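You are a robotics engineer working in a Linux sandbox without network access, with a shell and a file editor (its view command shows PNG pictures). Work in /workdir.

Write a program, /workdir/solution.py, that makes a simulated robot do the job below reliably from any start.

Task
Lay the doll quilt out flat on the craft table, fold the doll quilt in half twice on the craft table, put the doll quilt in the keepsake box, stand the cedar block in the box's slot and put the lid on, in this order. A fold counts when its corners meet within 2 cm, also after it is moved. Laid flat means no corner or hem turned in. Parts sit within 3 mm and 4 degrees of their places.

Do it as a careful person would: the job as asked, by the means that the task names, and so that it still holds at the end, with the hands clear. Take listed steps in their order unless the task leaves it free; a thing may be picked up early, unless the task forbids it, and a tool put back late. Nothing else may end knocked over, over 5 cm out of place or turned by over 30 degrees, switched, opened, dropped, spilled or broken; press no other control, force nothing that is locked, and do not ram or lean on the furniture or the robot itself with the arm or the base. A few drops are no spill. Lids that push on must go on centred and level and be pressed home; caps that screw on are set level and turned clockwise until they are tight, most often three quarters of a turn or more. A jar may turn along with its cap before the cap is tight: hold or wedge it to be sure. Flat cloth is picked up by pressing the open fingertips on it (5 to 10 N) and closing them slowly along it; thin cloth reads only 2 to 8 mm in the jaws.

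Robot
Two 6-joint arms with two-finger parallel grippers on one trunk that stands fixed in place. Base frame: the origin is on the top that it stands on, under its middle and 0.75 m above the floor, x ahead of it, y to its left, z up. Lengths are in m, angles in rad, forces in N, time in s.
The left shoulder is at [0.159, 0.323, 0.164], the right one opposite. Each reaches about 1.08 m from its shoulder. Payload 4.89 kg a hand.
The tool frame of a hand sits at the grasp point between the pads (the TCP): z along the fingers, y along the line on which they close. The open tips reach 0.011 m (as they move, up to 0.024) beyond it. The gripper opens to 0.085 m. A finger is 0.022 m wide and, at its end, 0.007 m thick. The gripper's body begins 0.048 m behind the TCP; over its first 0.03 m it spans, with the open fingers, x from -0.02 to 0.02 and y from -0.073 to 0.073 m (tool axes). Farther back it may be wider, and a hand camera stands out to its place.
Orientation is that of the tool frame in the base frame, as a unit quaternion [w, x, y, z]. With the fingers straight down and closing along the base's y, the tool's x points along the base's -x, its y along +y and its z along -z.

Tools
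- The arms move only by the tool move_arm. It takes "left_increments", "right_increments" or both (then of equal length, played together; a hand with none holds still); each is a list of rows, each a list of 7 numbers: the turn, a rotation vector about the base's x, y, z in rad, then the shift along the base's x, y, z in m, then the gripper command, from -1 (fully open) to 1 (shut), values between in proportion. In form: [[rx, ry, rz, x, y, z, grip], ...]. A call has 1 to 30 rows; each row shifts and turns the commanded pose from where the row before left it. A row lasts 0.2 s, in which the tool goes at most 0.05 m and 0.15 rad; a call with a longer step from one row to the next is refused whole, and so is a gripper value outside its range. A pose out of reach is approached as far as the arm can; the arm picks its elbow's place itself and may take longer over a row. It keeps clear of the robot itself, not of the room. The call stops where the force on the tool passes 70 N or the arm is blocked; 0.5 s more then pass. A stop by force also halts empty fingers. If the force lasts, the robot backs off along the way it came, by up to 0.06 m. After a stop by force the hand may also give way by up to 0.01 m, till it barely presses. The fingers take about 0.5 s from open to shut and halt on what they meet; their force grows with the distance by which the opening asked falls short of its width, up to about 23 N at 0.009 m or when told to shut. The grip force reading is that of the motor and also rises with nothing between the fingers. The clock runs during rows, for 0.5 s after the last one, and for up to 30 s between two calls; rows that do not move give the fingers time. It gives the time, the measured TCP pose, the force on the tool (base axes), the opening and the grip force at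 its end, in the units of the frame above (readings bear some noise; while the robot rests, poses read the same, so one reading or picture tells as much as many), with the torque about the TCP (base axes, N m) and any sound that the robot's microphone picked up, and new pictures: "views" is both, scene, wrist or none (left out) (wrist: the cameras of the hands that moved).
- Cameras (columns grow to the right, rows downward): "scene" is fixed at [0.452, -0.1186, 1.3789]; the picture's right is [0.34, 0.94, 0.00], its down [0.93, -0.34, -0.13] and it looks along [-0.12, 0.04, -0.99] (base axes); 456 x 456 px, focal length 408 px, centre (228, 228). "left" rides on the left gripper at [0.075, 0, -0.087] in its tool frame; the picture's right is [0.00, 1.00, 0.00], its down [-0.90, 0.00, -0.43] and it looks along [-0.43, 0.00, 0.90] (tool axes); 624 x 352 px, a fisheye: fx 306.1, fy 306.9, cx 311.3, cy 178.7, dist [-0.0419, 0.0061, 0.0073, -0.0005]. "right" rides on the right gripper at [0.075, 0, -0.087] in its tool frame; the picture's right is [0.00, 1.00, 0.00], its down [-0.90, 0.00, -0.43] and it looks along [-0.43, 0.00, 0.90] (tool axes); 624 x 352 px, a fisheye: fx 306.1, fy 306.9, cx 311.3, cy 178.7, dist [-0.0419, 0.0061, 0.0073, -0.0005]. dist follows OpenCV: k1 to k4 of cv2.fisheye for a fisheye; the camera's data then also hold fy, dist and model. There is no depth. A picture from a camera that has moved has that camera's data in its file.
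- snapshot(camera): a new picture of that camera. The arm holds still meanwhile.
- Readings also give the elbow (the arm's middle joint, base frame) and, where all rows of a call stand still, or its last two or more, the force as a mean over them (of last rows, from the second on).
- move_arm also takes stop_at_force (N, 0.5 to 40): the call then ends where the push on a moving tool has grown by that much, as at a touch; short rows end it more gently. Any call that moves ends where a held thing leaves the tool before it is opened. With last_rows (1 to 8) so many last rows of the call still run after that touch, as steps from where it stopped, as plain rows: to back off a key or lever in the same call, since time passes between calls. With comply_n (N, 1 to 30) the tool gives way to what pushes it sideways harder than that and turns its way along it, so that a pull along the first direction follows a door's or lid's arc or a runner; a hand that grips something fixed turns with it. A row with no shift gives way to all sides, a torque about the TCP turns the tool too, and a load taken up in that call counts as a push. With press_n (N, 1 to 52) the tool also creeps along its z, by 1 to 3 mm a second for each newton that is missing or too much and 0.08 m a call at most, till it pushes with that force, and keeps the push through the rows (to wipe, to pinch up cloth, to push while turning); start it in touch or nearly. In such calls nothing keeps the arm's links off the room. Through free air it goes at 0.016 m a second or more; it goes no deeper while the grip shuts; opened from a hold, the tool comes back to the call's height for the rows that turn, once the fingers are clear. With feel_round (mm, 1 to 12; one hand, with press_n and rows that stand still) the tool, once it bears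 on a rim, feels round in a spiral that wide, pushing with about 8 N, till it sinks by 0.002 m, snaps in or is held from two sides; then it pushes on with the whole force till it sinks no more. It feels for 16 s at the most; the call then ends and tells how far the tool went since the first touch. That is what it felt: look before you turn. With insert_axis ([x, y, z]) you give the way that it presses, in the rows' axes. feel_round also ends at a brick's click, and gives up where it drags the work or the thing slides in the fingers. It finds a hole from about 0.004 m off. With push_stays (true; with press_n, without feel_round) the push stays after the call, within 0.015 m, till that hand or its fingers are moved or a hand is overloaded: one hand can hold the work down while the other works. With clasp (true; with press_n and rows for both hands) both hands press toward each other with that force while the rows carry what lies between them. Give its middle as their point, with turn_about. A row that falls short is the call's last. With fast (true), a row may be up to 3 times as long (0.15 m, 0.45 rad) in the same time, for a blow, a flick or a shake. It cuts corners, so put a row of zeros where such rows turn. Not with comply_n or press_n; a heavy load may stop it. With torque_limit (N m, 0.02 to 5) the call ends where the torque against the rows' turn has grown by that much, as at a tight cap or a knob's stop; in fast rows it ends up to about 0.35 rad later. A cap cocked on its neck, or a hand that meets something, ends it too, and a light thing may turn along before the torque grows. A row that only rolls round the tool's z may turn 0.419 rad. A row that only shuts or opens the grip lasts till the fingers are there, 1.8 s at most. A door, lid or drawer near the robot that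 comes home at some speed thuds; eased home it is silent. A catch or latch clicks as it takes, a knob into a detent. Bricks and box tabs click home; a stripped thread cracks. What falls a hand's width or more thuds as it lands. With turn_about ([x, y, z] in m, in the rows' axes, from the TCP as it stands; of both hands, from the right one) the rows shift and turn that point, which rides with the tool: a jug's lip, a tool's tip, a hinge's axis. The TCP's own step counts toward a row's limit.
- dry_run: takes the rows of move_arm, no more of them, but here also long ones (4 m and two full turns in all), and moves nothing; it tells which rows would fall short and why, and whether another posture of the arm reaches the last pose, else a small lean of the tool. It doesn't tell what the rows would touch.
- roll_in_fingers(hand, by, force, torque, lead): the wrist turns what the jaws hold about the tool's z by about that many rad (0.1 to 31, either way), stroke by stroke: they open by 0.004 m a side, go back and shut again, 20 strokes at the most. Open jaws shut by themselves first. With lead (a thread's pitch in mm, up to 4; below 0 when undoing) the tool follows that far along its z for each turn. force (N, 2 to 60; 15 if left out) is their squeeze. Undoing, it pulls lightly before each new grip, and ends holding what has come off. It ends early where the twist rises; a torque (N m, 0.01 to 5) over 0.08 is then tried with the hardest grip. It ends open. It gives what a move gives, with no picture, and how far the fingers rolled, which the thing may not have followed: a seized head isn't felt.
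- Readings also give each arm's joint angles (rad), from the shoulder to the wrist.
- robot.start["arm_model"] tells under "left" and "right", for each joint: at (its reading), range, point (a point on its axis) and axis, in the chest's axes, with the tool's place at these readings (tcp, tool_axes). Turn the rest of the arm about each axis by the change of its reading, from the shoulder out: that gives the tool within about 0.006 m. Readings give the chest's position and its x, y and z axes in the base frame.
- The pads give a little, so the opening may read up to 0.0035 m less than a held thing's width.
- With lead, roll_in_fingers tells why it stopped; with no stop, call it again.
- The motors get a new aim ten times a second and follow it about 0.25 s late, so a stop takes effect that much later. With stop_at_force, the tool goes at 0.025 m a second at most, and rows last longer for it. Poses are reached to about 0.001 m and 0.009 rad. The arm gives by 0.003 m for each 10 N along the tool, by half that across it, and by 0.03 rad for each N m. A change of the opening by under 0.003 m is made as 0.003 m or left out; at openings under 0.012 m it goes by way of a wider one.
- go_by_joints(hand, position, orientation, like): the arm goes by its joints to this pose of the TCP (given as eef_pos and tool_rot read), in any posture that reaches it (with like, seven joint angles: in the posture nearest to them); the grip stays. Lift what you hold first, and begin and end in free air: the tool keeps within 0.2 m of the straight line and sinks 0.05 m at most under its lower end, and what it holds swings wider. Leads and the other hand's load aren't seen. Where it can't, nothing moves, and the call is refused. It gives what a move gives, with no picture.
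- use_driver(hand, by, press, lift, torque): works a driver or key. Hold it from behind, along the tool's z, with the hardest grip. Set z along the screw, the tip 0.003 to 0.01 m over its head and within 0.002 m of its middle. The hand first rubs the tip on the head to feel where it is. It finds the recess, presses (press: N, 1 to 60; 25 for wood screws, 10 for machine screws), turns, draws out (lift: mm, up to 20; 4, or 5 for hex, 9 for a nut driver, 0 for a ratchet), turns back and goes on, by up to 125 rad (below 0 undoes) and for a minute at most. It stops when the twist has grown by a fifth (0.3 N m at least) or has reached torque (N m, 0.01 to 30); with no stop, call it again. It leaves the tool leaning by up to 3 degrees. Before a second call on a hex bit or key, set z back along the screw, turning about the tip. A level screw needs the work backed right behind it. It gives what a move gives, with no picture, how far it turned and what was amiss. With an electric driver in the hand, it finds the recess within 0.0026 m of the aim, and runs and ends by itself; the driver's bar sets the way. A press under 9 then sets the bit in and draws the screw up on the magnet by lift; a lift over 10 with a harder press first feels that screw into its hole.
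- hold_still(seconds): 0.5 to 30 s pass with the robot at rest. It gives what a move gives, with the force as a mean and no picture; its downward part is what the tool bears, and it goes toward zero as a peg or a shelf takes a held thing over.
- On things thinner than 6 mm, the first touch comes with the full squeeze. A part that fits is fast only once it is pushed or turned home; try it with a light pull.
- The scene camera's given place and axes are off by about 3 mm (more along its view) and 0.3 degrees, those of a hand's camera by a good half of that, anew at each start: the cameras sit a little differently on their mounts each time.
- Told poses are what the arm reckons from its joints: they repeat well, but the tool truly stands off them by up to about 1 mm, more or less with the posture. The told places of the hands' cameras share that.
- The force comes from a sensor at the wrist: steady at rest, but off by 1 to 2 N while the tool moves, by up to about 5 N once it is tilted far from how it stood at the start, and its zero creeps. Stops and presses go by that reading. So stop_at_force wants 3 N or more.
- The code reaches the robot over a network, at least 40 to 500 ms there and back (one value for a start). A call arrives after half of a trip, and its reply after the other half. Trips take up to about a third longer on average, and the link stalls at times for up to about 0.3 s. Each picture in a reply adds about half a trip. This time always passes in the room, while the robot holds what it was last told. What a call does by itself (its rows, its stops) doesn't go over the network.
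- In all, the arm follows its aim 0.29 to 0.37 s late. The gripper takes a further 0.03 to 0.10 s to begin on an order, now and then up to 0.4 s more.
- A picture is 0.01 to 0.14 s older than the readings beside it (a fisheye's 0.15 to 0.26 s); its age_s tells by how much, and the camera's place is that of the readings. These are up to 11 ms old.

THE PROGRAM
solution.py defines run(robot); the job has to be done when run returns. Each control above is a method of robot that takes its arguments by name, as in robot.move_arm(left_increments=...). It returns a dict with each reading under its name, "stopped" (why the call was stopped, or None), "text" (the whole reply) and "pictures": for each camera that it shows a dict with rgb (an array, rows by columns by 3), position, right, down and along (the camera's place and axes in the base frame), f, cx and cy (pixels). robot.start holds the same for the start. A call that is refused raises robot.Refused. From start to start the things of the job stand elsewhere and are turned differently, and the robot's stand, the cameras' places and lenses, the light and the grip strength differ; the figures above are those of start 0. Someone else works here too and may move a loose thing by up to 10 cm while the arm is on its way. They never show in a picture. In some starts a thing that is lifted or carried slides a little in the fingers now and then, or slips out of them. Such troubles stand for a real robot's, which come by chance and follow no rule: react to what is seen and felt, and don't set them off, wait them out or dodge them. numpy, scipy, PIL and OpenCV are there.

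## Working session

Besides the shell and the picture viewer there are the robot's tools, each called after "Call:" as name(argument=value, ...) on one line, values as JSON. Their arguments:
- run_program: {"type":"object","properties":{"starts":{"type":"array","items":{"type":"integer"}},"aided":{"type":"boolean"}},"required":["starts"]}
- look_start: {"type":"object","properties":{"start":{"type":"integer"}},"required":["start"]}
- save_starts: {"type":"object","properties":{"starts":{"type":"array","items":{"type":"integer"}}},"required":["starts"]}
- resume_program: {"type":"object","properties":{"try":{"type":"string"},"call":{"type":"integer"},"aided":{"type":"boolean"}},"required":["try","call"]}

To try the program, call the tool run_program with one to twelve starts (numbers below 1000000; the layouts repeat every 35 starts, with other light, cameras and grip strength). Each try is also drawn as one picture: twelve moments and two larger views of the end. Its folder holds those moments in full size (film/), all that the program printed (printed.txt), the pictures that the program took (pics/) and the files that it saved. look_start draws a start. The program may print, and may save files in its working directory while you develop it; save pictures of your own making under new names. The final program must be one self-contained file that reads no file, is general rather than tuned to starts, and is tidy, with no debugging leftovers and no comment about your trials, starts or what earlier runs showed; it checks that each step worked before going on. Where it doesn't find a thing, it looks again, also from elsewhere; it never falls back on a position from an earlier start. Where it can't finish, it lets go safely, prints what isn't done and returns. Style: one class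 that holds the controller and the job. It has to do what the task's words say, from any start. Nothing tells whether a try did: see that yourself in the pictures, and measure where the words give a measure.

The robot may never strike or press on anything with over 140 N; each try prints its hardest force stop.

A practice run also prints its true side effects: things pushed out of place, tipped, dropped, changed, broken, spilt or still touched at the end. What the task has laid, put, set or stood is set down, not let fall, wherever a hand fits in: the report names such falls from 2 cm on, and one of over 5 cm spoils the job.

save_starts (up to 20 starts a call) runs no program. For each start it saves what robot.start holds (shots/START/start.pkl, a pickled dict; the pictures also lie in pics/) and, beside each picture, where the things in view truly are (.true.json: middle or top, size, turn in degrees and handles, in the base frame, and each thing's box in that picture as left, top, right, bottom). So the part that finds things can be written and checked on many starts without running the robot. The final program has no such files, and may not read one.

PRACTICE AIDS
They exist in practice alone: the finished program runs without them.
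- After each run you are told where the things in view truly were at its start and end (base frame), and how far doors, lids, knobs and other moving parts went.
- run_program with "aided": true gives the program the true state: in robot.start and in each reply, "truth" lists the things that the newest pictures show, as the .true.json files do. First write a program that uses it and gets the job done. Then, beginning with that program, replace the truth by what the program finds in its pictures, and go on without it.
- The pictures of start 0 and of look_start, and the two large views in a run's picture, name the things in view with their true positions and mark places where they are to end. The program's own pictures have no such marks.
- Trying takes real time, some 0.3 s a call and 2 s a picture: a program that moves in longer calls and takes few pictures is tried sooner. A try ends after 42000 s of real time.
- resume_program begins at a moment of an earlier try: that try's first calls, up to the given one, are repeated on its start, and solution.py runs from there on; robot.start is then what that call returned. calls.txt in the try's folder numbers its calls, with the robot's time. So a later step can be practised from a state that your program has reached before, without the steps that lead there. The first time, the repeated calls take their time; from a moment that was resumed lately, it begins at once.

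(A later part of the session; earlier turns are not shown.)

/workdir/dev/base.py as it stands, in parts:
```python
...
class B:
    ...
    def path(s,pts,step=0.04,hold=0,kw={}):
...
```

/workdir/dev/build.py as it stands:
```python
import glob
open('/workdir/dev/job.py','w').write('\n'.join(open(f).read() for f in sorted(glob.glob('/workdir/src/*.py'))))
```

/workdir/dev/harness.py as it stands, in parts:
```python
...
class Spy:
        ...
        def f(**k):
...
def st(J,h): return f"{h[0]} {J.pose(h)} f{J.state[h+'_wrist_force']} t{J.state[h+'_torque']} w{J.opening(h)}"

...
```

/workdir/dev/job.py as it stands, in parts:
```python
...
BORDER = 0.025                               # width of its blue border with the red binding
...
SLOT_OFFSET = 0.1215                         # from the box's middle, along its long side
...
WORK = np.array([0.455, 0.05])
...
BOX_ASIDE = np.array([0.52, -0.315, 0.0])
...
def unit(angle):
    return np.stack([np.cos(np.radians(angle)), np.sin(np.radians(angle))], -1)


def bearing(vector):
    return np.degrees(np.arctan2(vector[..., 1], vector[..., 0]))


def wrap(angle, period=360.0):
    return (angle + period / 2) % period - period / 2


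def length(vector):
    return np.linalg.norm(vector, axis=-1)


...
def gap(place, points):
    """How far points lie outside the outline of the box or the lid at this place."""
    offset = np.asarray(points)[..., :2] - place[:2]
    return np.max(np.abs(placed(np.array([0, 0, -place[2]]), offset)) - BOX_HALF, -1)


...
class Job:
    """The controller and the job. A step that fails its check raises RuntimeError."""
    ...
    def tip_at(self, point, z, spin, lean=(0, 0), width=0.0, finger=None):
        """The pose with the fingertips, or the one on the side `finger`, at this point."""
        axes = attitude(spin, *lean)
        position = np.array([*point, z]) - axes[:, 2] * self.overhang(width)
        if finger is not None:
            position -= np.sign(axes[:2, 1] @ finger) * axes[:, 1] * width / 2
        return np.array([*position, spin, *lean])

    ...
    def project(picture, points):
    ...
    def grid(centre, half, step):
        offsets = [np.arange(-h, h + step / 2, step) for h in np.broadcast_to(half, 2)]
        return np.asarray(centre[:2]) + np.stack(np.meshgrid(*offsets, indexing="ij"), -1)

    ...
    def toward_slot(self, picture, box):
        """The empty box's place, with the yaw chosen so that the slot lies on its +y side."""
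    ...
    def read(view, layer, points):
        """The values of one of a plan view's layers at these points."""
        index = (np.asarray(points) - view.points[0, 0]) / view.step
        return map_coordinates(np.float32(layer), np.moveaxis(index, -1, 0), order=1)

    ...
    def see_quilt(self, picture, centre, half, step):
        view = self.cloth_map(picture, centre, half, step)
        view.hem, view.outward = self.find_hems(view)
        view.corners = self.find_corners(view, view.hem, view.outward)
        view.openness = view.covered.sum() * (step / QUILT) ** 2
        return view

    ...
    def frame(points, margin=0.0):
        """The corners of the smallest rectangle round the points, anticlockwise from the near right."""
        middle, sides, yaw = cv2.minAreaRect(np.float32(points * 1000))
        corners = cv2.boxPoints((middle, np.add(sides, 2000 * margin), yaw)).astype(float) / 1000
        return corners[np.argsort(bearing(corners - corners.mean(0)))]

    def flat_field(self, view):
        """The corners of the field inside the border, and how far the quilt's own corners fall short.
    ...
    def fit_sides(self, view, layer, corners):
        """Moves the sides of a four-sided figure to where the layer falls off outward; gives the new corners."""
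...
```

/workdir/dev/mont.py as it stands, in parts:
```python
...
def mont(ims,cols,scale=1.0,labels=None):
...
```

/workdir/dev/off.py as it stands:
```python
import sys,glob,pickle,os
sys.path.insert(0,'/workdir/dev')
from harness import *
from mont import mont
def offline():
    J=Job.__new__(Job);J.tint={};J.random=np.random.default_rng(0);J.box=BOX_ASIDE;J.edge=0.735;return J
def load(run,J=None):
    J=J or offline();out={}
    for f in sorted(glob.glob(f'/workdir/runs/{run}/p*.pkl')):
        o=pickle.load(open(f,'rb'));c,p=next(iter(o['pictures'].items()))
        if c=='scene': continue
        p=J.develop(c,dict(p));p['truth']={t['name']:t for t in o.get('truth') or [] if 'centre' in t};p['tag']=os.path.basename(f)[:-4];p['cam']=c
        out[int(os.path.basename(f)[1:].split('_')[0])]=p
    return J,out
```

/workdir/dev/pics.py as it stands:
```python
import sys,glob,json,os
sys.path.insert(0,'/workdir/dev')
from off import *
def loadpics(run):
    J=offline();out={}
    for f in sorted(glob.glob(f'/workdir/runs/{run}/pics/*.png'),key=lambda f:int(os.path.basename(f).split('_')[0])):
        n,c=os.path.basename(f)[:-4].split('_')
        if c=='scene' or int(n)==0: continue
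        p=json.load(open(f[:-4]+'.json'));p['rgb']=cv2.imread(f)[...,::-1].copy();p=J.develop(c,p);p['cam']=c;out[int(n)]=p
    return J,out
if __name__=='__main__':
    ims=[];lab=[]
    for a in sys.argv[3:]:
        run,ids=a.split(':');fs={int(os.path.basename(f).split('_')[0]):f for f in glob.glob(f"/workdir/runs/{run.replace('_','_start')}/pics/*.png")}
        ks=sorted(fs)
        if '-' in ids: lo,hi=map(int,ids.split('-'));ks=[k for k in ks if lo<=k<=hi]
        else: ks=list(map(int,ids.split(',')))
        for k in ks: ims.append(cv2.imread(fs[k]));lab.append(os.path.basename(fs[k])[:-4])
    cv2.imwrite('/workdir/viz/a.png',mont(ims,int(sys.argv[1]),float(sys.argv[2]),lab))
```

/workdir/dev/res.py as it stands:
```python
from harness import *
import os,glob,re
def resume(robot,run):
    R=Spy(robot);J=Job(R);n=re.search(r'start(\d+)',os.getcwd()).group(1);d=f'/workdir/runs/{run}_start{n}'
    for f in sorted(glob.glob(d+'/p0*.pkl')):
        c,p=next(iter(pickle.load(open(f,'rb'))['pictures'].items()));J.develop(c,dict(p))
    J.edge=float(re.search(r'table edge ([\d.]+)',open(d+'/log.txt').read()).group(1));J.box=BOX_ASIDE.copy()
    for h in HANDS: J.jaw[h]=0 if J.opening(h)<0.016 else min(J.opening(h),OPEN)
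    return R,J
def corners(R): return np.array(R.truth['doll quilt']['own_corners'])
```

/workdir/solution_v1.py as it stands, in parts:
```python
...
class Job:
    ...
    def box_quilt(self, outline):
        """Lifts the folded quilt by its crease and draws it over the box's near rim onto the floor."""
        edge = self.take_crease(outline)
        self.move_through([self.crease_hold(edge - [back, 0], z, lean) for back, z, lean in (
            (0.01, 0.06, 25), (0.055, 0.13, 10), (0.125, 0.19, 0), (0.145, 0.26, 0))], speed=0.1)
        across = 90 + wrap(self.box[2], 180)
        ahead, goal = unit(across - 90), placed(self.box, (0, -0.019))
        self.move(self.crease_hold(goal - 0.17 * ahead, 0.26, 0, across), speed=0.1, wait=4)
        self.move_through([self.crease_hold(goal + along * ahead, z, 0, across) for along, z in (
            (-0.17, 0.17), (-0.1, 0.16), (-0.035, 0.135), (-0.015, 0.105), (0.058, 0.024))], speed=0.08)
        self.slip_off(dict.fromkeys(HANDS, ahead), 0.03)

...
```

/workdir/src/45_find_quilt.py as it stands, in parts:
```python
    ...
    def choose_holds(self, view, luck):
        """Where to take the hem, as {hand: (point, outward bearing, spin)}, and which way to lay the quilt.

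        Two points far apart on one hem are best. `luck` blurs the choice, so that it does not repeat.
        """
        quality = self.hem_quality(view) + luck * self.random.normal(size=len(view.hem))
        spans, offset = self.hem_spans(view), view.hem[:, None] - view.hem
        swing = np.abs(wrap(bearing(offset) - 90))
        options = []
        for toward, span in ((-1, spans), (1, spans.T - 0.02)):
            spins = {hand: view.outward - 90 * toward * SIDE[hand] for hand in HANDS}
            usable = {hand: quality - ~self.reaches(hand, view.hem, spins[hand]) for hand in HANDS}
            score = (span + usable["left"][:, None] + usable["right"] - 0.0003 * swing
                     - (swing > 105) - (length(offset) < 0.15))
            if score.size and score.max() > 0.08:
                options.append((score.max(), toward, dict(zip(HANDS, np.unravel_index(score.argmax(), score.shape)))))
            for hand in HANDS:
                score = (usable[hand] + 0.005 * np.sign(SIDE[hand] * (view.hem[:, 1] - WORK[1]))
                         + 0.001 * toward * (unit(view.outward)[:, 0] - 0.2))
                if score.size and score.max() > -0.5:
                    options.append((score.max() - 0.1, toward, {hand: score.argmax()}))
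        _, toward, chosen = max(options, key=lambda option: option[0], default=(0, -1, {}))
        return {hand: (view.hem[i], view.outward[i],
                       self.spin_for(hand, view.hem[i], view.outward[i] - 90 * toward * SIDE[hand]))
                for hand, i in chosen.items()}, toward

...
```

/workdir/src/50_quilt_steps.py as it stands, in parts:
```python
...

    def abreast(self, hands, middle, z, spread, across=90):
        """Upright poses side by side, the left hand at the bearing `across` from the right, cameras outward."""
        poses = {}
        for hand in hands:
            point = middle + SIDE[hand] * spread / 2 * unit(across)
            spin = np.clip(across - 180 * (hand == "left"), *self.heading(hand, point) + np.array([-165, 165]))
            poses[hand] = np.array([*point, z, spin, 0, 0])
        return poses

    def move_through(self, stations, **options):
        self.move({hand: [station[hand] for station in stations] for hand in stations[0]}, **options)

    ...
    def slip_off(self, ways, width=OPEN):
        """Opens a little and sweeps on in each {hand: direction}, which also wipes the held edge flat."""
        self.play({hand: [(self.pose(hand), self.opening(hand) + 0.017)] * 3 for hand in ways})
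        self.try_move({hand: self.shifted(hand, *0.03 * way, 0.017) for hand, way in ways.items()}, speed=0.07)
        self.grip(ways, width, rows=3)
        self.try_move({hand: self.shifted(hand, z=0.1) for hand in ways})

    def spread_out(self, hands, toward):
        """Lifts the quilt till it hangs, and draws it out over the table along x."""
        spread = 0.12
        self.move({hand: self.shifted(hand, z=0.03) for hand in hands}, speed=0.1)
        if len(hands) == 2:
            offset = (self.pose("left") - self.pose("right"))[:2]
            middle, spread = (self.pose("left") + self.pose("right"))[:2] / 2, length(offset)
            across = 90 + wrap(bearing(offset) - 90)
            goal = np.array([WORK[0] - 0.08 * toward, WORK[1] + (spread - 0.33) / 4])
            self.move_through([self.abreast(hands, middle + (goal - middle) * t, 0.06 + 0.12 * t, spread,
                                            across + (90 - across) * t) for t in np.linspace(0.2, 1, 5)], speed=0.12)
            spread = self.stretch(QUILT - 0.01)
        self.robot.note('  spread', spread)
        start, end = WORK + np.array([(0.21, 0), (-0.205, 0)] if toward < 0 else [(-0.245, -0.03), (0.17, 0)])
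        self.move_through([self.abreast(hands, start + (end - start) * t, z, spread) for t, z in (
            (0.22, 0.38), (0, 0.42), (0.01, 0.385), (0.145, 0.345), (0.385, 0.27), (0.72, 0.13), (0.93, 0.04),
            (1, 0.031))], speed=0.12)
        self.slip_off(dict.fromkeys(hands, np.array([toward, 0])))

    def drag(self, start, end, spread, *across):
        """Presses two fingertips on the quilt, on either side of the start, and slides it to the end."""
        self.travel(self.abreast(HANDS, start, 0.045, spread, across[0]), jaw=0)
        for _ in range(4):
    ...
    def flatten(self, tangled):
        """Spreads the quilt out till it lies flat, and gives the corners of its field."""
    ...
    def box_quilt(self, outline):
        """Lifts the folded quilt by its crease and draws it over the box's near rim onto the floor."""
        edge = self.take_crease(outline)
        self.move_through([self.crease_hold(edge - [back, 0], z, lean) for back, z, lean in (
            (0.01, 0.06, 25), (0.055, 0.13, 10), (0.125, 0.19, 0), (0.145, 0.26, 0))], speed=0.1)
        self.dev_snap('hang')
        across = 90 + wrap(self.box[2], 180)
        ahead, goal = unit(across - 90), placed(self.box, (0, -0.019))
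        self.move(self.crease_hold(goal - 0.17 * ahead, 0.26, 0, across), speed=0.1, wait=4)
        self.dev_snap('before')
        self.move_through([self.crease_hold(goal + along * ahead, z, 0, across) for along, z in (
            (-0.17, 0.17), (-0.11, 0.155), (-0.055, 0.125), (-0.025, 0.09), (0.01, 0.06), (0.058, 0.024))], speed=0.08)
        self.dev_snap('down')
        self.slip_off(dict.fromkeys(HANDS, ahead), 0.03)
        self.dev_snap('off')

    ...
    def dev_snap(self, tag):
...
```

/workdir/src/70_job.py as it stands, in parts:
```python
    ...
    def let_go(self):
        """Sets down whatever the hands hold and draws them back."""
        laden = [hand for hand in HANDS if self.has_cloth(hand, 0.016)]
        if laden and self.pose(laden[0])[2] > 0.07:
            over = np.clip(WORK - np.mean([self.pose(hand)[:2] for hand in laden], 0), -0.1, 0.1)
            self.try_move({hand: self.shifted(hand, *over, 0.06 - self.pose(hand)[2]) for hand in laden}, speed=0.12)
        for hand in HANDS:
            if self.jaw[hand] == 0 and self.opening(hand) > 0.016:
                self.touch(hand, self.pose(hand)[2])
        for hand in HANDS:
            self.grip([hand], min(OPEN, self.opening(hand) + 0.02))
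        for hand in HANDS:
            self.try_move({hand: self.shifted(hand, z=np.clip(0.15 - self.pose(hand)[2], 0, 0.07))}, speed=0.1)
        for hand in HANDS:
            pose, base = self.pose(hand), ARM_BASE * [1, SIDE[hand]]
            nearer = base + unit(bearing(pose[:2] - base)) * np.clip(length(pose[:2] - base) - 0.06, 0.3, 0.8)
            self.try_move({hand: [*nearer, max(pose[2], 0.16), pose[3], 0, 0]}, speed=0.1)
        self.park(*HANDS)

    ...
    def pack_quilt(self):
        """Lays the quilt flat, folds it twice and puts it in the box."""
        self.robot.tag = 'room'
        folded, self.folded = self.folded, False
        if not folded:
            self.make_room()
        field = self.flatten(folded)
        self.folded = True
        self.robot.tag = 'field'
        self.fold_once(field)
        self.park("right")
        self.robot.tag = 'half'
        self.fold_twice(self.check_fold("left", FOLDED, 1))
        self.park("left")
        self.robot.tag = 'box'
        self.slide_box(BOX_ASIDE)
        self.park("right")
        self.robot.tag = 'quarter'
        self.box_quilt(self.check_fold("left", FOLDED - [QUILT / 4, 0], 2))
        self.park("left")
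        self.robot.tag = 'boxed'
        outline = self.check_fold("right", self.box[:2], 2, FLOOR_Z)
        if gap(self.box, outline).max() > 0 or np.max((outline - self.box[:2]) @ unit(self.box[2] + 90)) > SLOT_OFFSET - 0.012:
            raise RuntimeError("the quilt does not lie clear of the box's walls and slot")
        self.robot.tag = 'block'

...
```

View /workdir/viz/a.png

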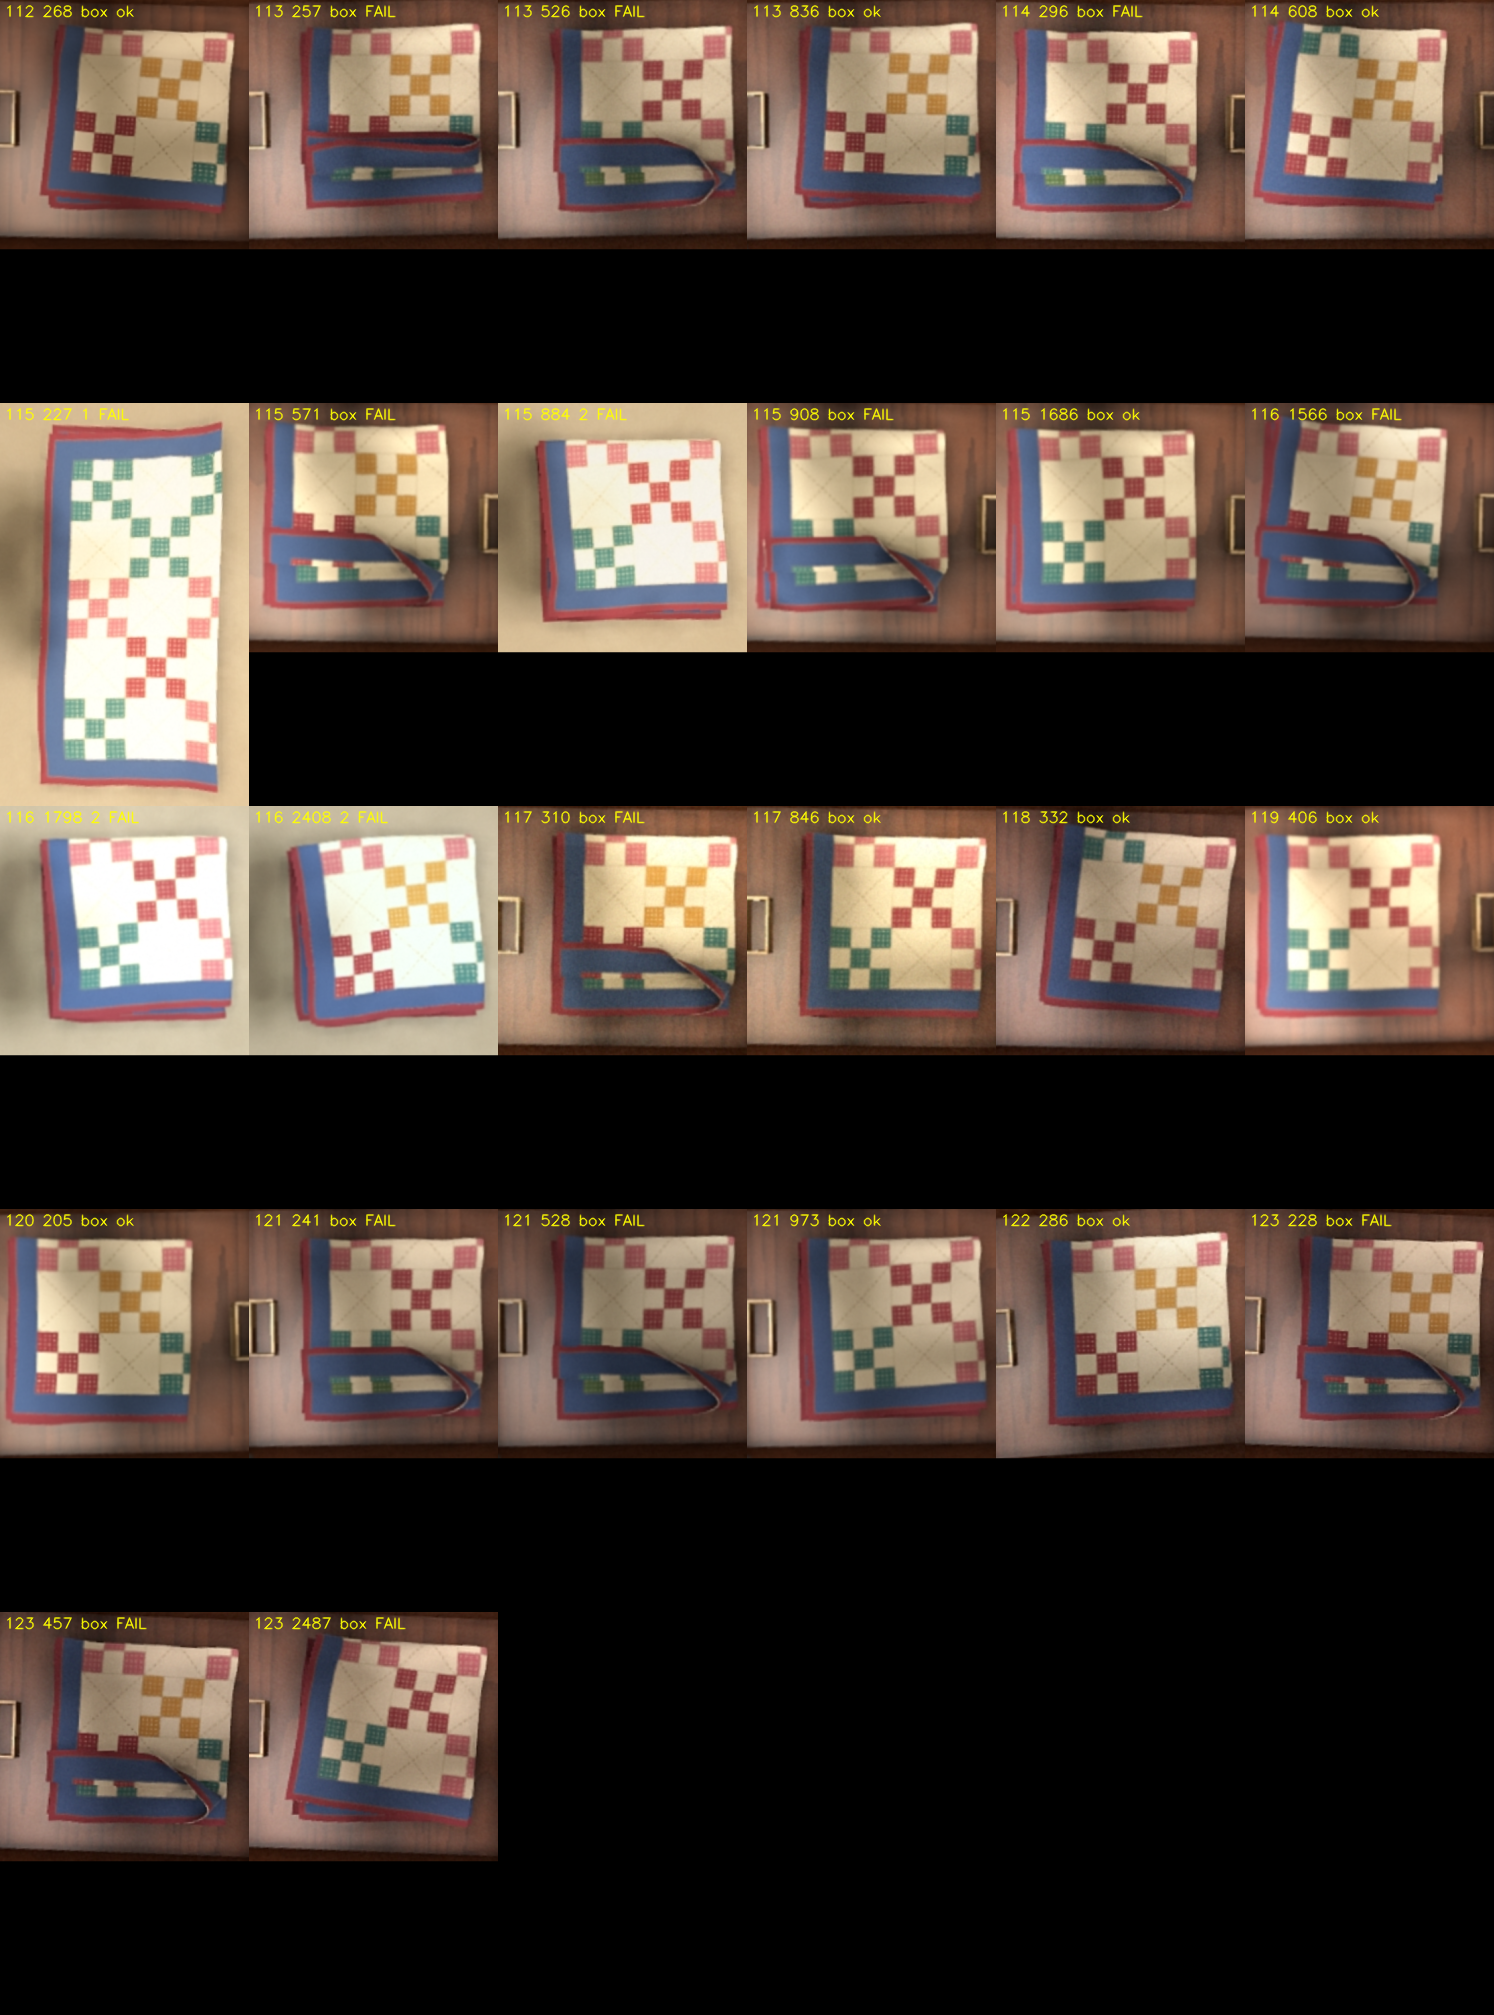

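```bash
cd /workdir && python - <<'EOF'
s=open('src/50_quilt_steps.py').read()
s=s.replace("""(-0.17, 0.17), (-0.11, 0.155), (-0.055, 0.125), (-0.025, 0.09), (0.01, 0.06), (0.058, 0.024))], speed=0.08)""","""(-0.17, 0.17), (-0.1, 0.16), (-0.035, 0.135), (-0.015, 0.105), (0.058, 0.024))], speed=0.08)""")
open('src/50_quilt_steps.py','w').write(s)
EOF
python dev/build.py
cat > dev/t_surv.py <<'EOF'
from pics import *
ims=[];lab=[]
for a in sys.argv[2:]:
    run,ids=a.split(':');lo,hi=map(int,ids.split('-'));J,P=loadpics(run.replace('_','_start'))
    for n,p in P.items():
        if lo<=n<=hi and abs(p['position'][2]-0.63)<0.005:
            g=Job.grid((0.445,0.05),0.25,0.0028)[::-1,::-1];px=Job.project(p,np.insert(g,2,0.003,-1)).astype(np.float32)
            v=J.see_quilt(p,WORK,(0.33,0.25),0.002);b=J.flat_field(v)[1]
            ims.append(cv2.remap(p['rgb'],px,None,cv2.INTER_LINEAR)[:,:,::-1].copy());lab.append(f"{n} {v.openness:.2f} {b.max()*1000:.0f}")
cv2.imwrite('/workdir/viz/a.png',mont(ims,int(sys.argv[1]),1,lab));print(len(ims))
EOF
python dev/t_surv.py 8 127_116:0-1510
```

```text
101
```

View /workdir/viz/a.png

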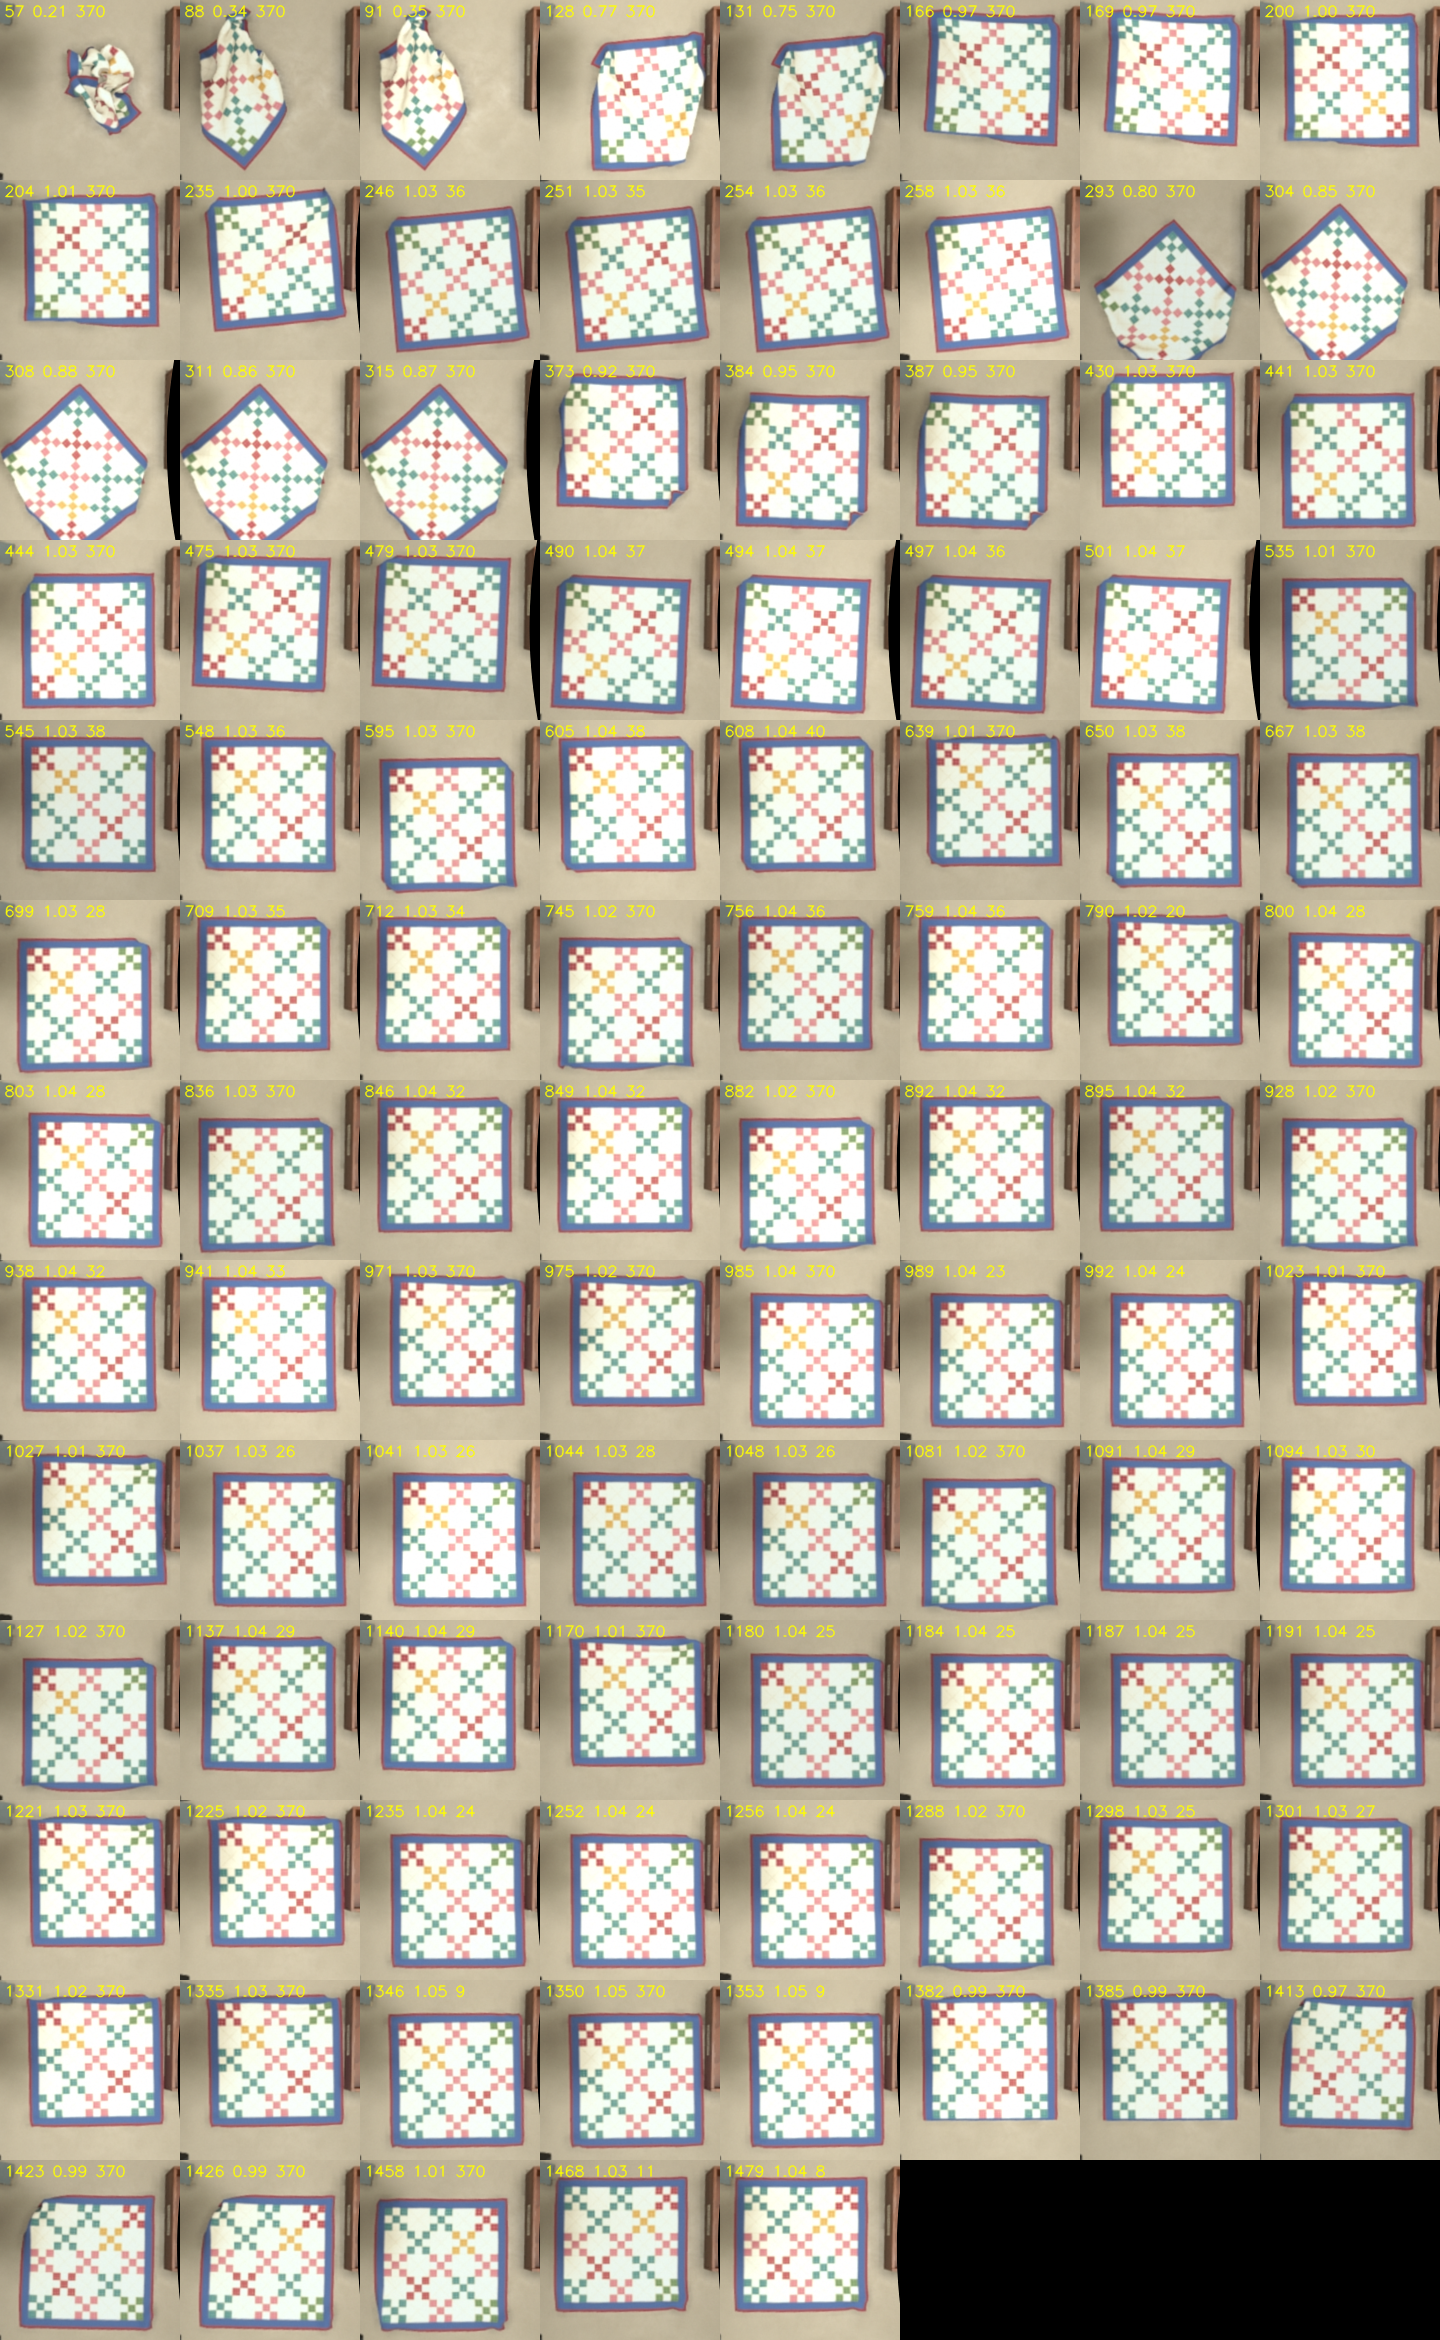

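```bash
cd /workdir && python - <<'EOF'
s=open('dev/t_surv.py').read()
s=s.replace("    for n,p in P.items():\n        if lo<=n<=hi and abs(p['position'][2]-0.63)<0.005:","    S=[n for n,p in P.items() if abs(p['position'][2]-0.63)<0.005]\n    for n,m in zip(S,S[1:]+[99999]):\n        p=P[n]\n        if lo<=n<=hi and m-n>22:")
s=s.replace("0.25,0.0028","0.24,0.0035")
open('dev/t_surv.py','w').write(s)
EOF
python dev/t_surv.py 10 127_123:460-2430 127_115:910-1630
```

```text
54
```

View /workdir/viz/a.png

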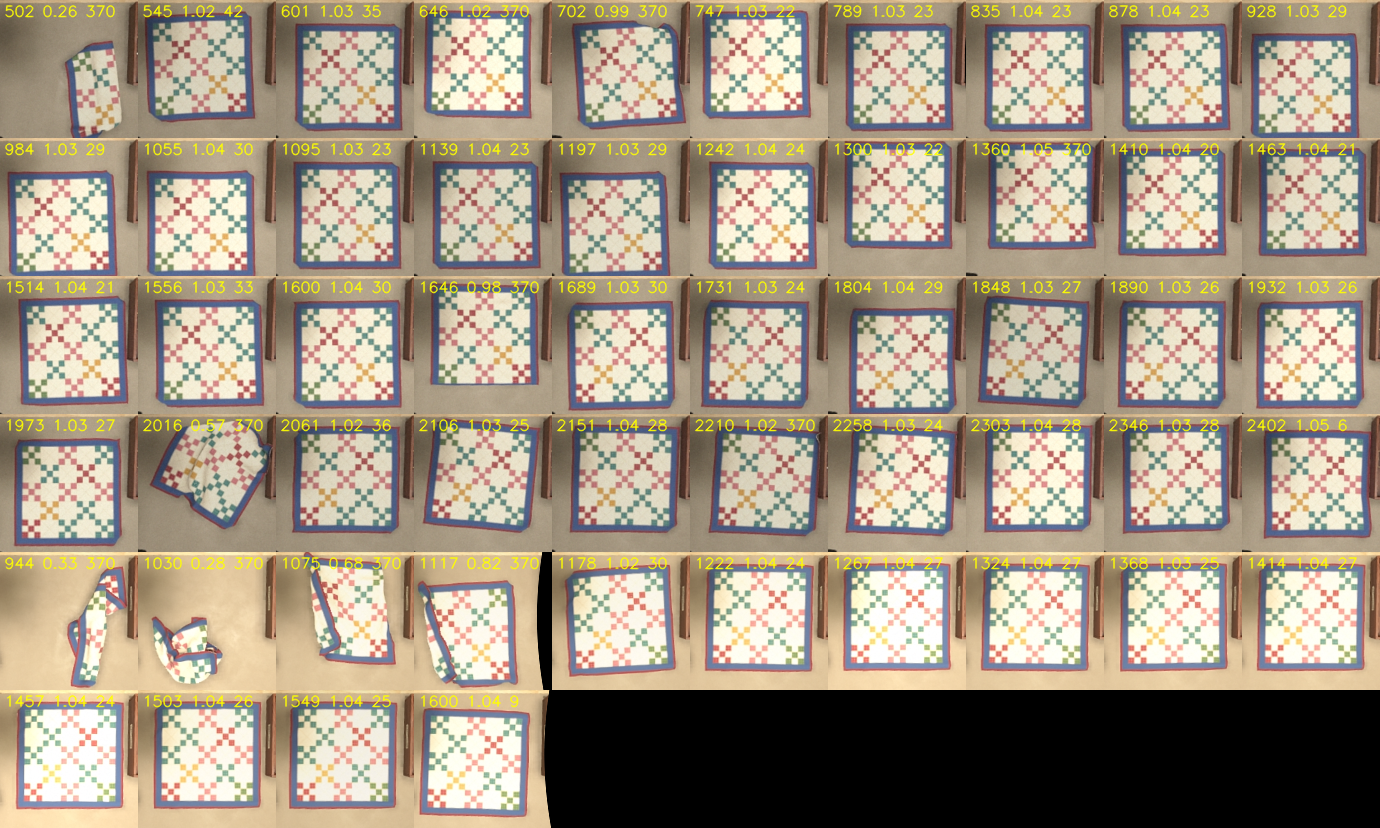

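```bash
cd /workdir && cat > dev/t_close.py <<'EOF'
from pics import *
ims=[];lab=[]
for a in sys.argv[2:]:
    run,ids,cx=a.split(':');lo,hi=map(int,ids.split('-'));J,P=loadpics(run.replace('_','_start'));c=np.array(eval(cx));k=0
    for n,p in P.items():
        t=p['position'][:2]+0.075*unit(bearing(p['along'][:2]))
        if lo<=n<=hi and abs(p['position'][2]-0.197)<0.01 and length(t-c)<0.12 and k<8:
            g=Job.grid(t,0.075,0.00055)[::-1,::-1];px=Job.project(p,np.insert(g,2,0.003,-1)).astype(np.float32);k+=1
            ims.append(cv2.remap(p['rgb'],px,None,cv2.INTER_LINEAR)[:,:,::-1].copy());lab.append(f"{run[4:]} {n}")
cv2.imwrite('/workdir/viz/a.png',mont(ims,int(sys.argv[1]),1,lab));print(len(ims))
EOF
python dev/t_close.py 5 127_116:500-1350:0.63,-0.13 127_123:740-1500:0.26,0.23 127_123:740-1500:0.63,-0.13
```

```text
20
```

View /workdir/viz/a.png

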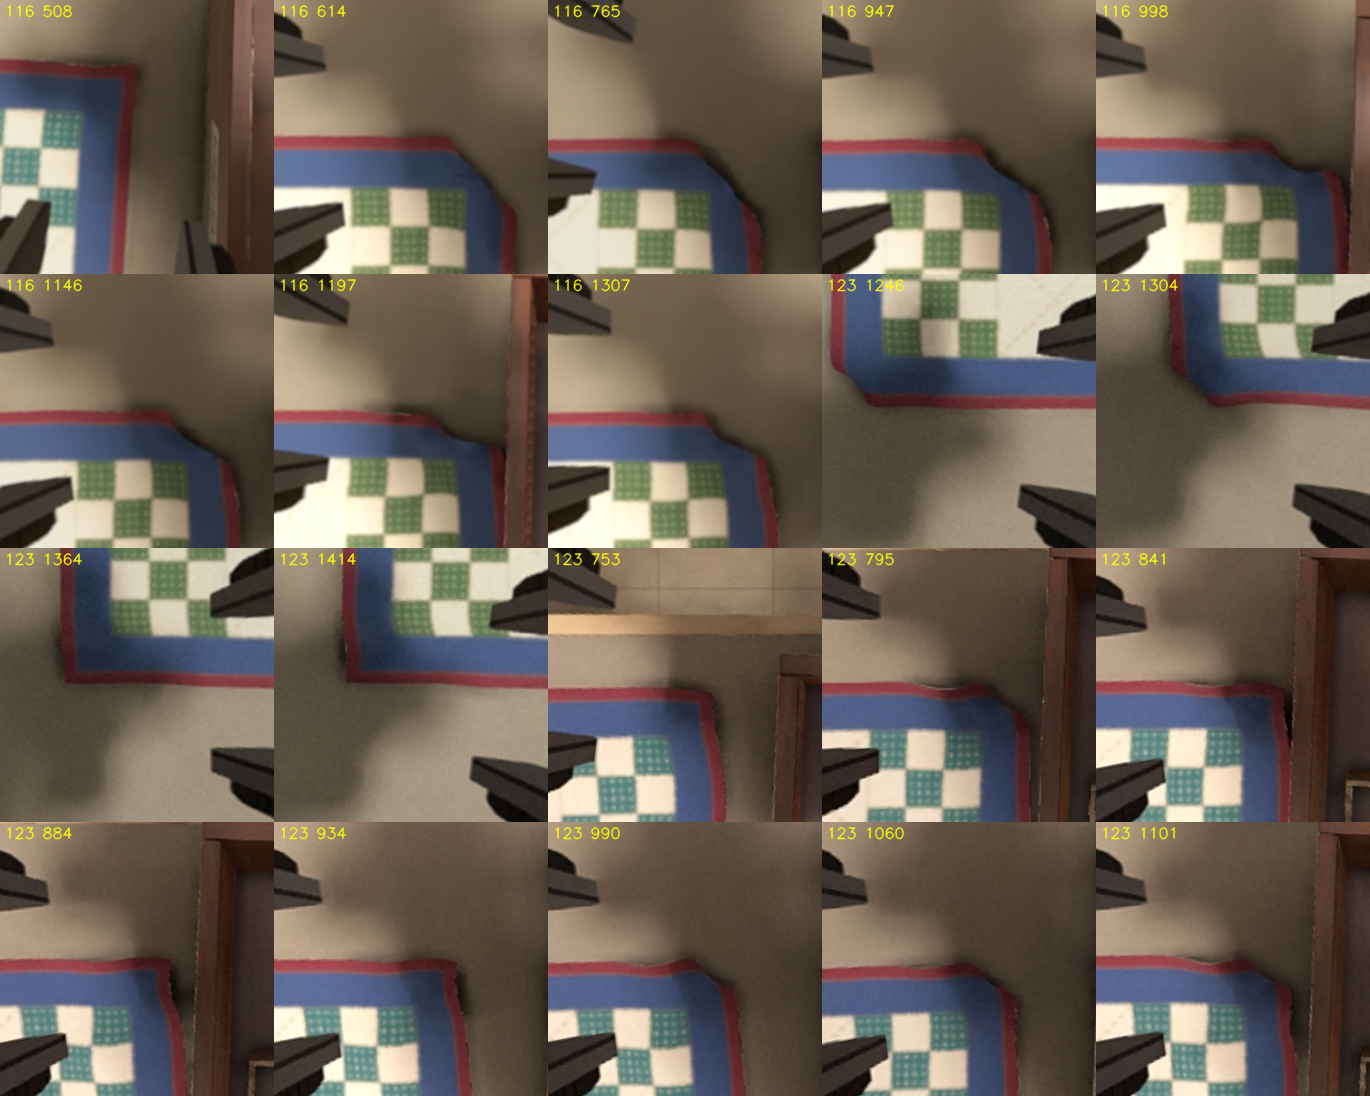

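```bash
cd /workdir && grep -hE "stopped [0-9]+ (survey|close|field|half|quarter).*held thing" runs/09[2-9]_*/log.txt runs/1*/log.txt | cut -c1-70; python - <<'EOF'
import sys;sys.path.insert(0,'dev')
from pics import *
J,P=loadpics('127_start116')
for n in (1346,1350):
    view=J.see_quilt(P[n],P[n]['position'][:2],(0.33,0.25),0.002)
    field = J.fit_sides(view, -view.blue, J.frame(view.hem, -BORDER))
    corners = field + BORDER * 2 ** 0.5 * unit(bearing(field - field.mean(0)))
    for start, end in zip(corners, np.roll(corners, -1, 0)):
        hem = view.hem[np.abs(wrap(view.outward + 90 - bearing(end - start))) < 25]
        line = np.linspace(start, end, 32)[3:-3];d=np.min(length(line[:, None] - hem), 1, initial=1)
        print(n,start.round(3),round(length(end-start),3),d.max().round(3),line[d.argmax()].round(3))
for r,k in (('109_start88',17),('123_start108',19)):
    print([l for l in open(f'runs/{r}/calls.txt') if 'snapshot' in l][k-1])
EOF
```

```text
   stopped 11 close stopped in row 1 (right hand): the held thing left
   stopped 39 field stopped in row 1 (right hand): the held thing left
   stopped 16 close stopped in row 2 (right hand): the held thing left
   stopped 74 half stopped in row 3 (right hand): the held thing left 
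   stopped 12 close stopped in row 8 (right hand): the held thing left
   stopped 149 close stopped in row 8 (left hand): the held thing left
   stopped 247 close stopped in row 8 (right hand): the held thing lef
   stopped 280 close stopped in row 30 (left hand): the held thing lef
   stopped 442 close stopped in row 28 (left hand): the held thing lef
   stopped 16 close stopped in row 8 (right hand): the held thing left
   stopped 33 close stopped in row 8 (left hand): the held thing left 
   stopped 152 close stopped in row 3 (right hand): the held thing lef
   stopped 17 close stopped in row 3 (right hand): the held thing left
1346 [ 0.232 -0.157] 0.375 0.009 [ 0.414 -0.154]
1346 [ 0.607 -0.151] 0.371 0.004 [0.604 0.113]
1346 [0.603 0.221] 0.377 0.005 [0.323 0.217]
1346 [0.226 0.216] 0.373 0.003 [0.228 0.119]
1350 [ 0.232 -0.157] 0.375 0.007 [ 0.414 -0.154]
1350 [ 0.608 -0.151] 0.372 0.005 [ 0.606 -0.067]
1350 [0.603 0.221] 0.376 0.005 [0.469 0.219]
1350 [0.226 0.215] 0.373 0.004 [0.229 0.047]
133 351.0 s snapshot

145 401.4 s snapshot
```

```bash
cd /workdir && cp -r src /workdir/dev/src_v2 && python - <<'EOF'
s=open('src/50_quilt_steps.py').read()
old=s[s.index("        start, end = WORK + np.array([(0.21, 0)"):s.index("        self.slip_off(dict.fromkeys(hands, np.array([toward, 0])))")]
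new='''        start, end = WORK + np.array([(0.21, 0), (-0.205, 0)] if toward < 0 else [(-0.245, -0.03), (0.17, 0)])
        stations = [self.abreast(hands, start + (end - start) * t, z, spread) for t, z in (
            (0.22, 0.38), (0, 0.42), (0.01, 0.385), (0.145, 0.345), (0.385, 0.27), (0.72, 0.13), (0.93, 0.04), (1, 0.031))]
        if toward < 0 and spread > 0.25:
            # Drawn up over the table's edge, the free hem has its tucked corners combed out.
            stations[1:5] = [self.abreast(hands, (x, WORK[1]), z, spread, lean=lean) for x, z, lean in (
                (self.edge + 0.035, 0.41, -15), (self.edge + 0.035, 0.3, -15), (0.6, 0.27, 0), (0.48, 0.22, 0))]
        self.move_through(stations, speed=0.12)
'''
s=s.replace(old,new)
s=s.replace("def abreast(self, hands, middle, z, spread, across=90):\n        \"\"\"Upright poses side","def abreast(self, hands, middle, z, spread, across=90, lean=0):\n        \"\"\"Poses side")
s=s.replace("poses[hand] = np.array([*point, z, spin, 0, 0])","poses[hand] = np.array([*point, z, spin, lean, 0])")
open('src/50_quilt_steps.py','w').write(s)
s=open('src/70_job.py').read()
s=s.replace("for hand in laden], 0), -0.1, 0.1)","for hand in laden], 0), (-0.3, -0.1), 0.1)")
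s=s.replace("if gap(self.box, outline).max() > 0 or np.max((outline - self.box[:2]) @ unit(self.box[2] + 90)) > SLOT_OFFSET - 0.012:\n            raise RuntimeError(\"the quilt does not lie clear of the box's walls and slot\")",
"toward_slot = (outline - self.box[:2]) @ unit(self.box[2] + 90)\n        if gap(self.box, outline).max() > 0.02 or toward_slot.max() > SLOT_OFFSET - 0.012:\n            raise RuntimeError(\"the quilt does not lie inside the box and clear of the slot\")")
open('src/70_job.py','w').write(s)
s=open('src/45_find_quilt.py').read()
s=s.replace("""        options = []
        for toward, span in ((-1, spans), (1, spans.T - 0.02)):
""","""        merits = {-1: spans, 1: spans.T - 0.02}
        if view.openness > 0.95:
            # What is left is a tucked corner, and the quilt is turned till that is on the far hem.
            at_corner = np.min(length(view.hem[:, None] - view.corners), 1, initial=1) < 0.04
            merits[-1] = spans + np.where(at_corner & at_corner[:, None], 0.2, 0.08 + 0.0008 * swing)
        options = []
        for toward, span in merits.items():
""")
open('src/45_find_quilt.py','w').write(s)
EOF
python dev/build.py
cat > dev/t_hold.py <<'EOF'
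from pics import *
ims=[];lab=[]
for a in sys.argv[2:]:
    run,ids=a.split(':');J,P=loadpics(run.replace('_','_start'));J.box=BOX_ASIDE.copy();J.edge=0.685
    for n in map(int,ids.split(',')):
        p=P[n];v=J.see_quilt(p,WORK,(0.33,0.25),0.002);holds,t=J.choose_holds(v,0.009)
        g=Job.grid((0.445,0.05),0.25,0.0028)[::-1,::-1];px=Job.project(p,np.insert(g,2,0.003,-1)).astype(np.float32)
        im=cv2.remap(p['rgb'],px,None,cv2.INTER_LINEAR)[:,:,::-1].copy();f=lambda q:tuple(int(x) for x in ((g[0,0]-q)/0.0028)[::-1])
        for c in v.corners: cv2.circle(im,f(c),2,(0,255,255),-1)
        for h,(q,o,s) in holds.items(): cv2.circle(im,f(q),5,(0,200,0) if h=='left' else (255,0,255),2)
        ims.append(im);lab.append(f"{n} t{t}")
cv2.imwrite('/workdir/viz/a.png',mont(ims,int(sys.argv[1]),1,lab))
EOF
python dev/t_hold.py 8 127_116:169,204,258,387,444,501,548,608,667,803,992,1426 127_123:545,601,747,789,835,928,1197,1410,1689,1848,2061,2151
cat > solution.py <<'EOF'
import sys;sys.path.insert(0,'/workdir/dev')
from res import *
@guarded
def run(robot):
    R,J=resume(robot,'109');R.cap=J.state['clock']+330
    real=J.move_through
    def mt(st,**k):
        if len(st)==8 and st[1]['left'][4]<0:
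            for s in st: real([s],**k);J.dev_snap('comb')
        else: real(st,**k)
    J.move_through=mt
    J.flatten(False)
EOF
```

```text
(no output)
```

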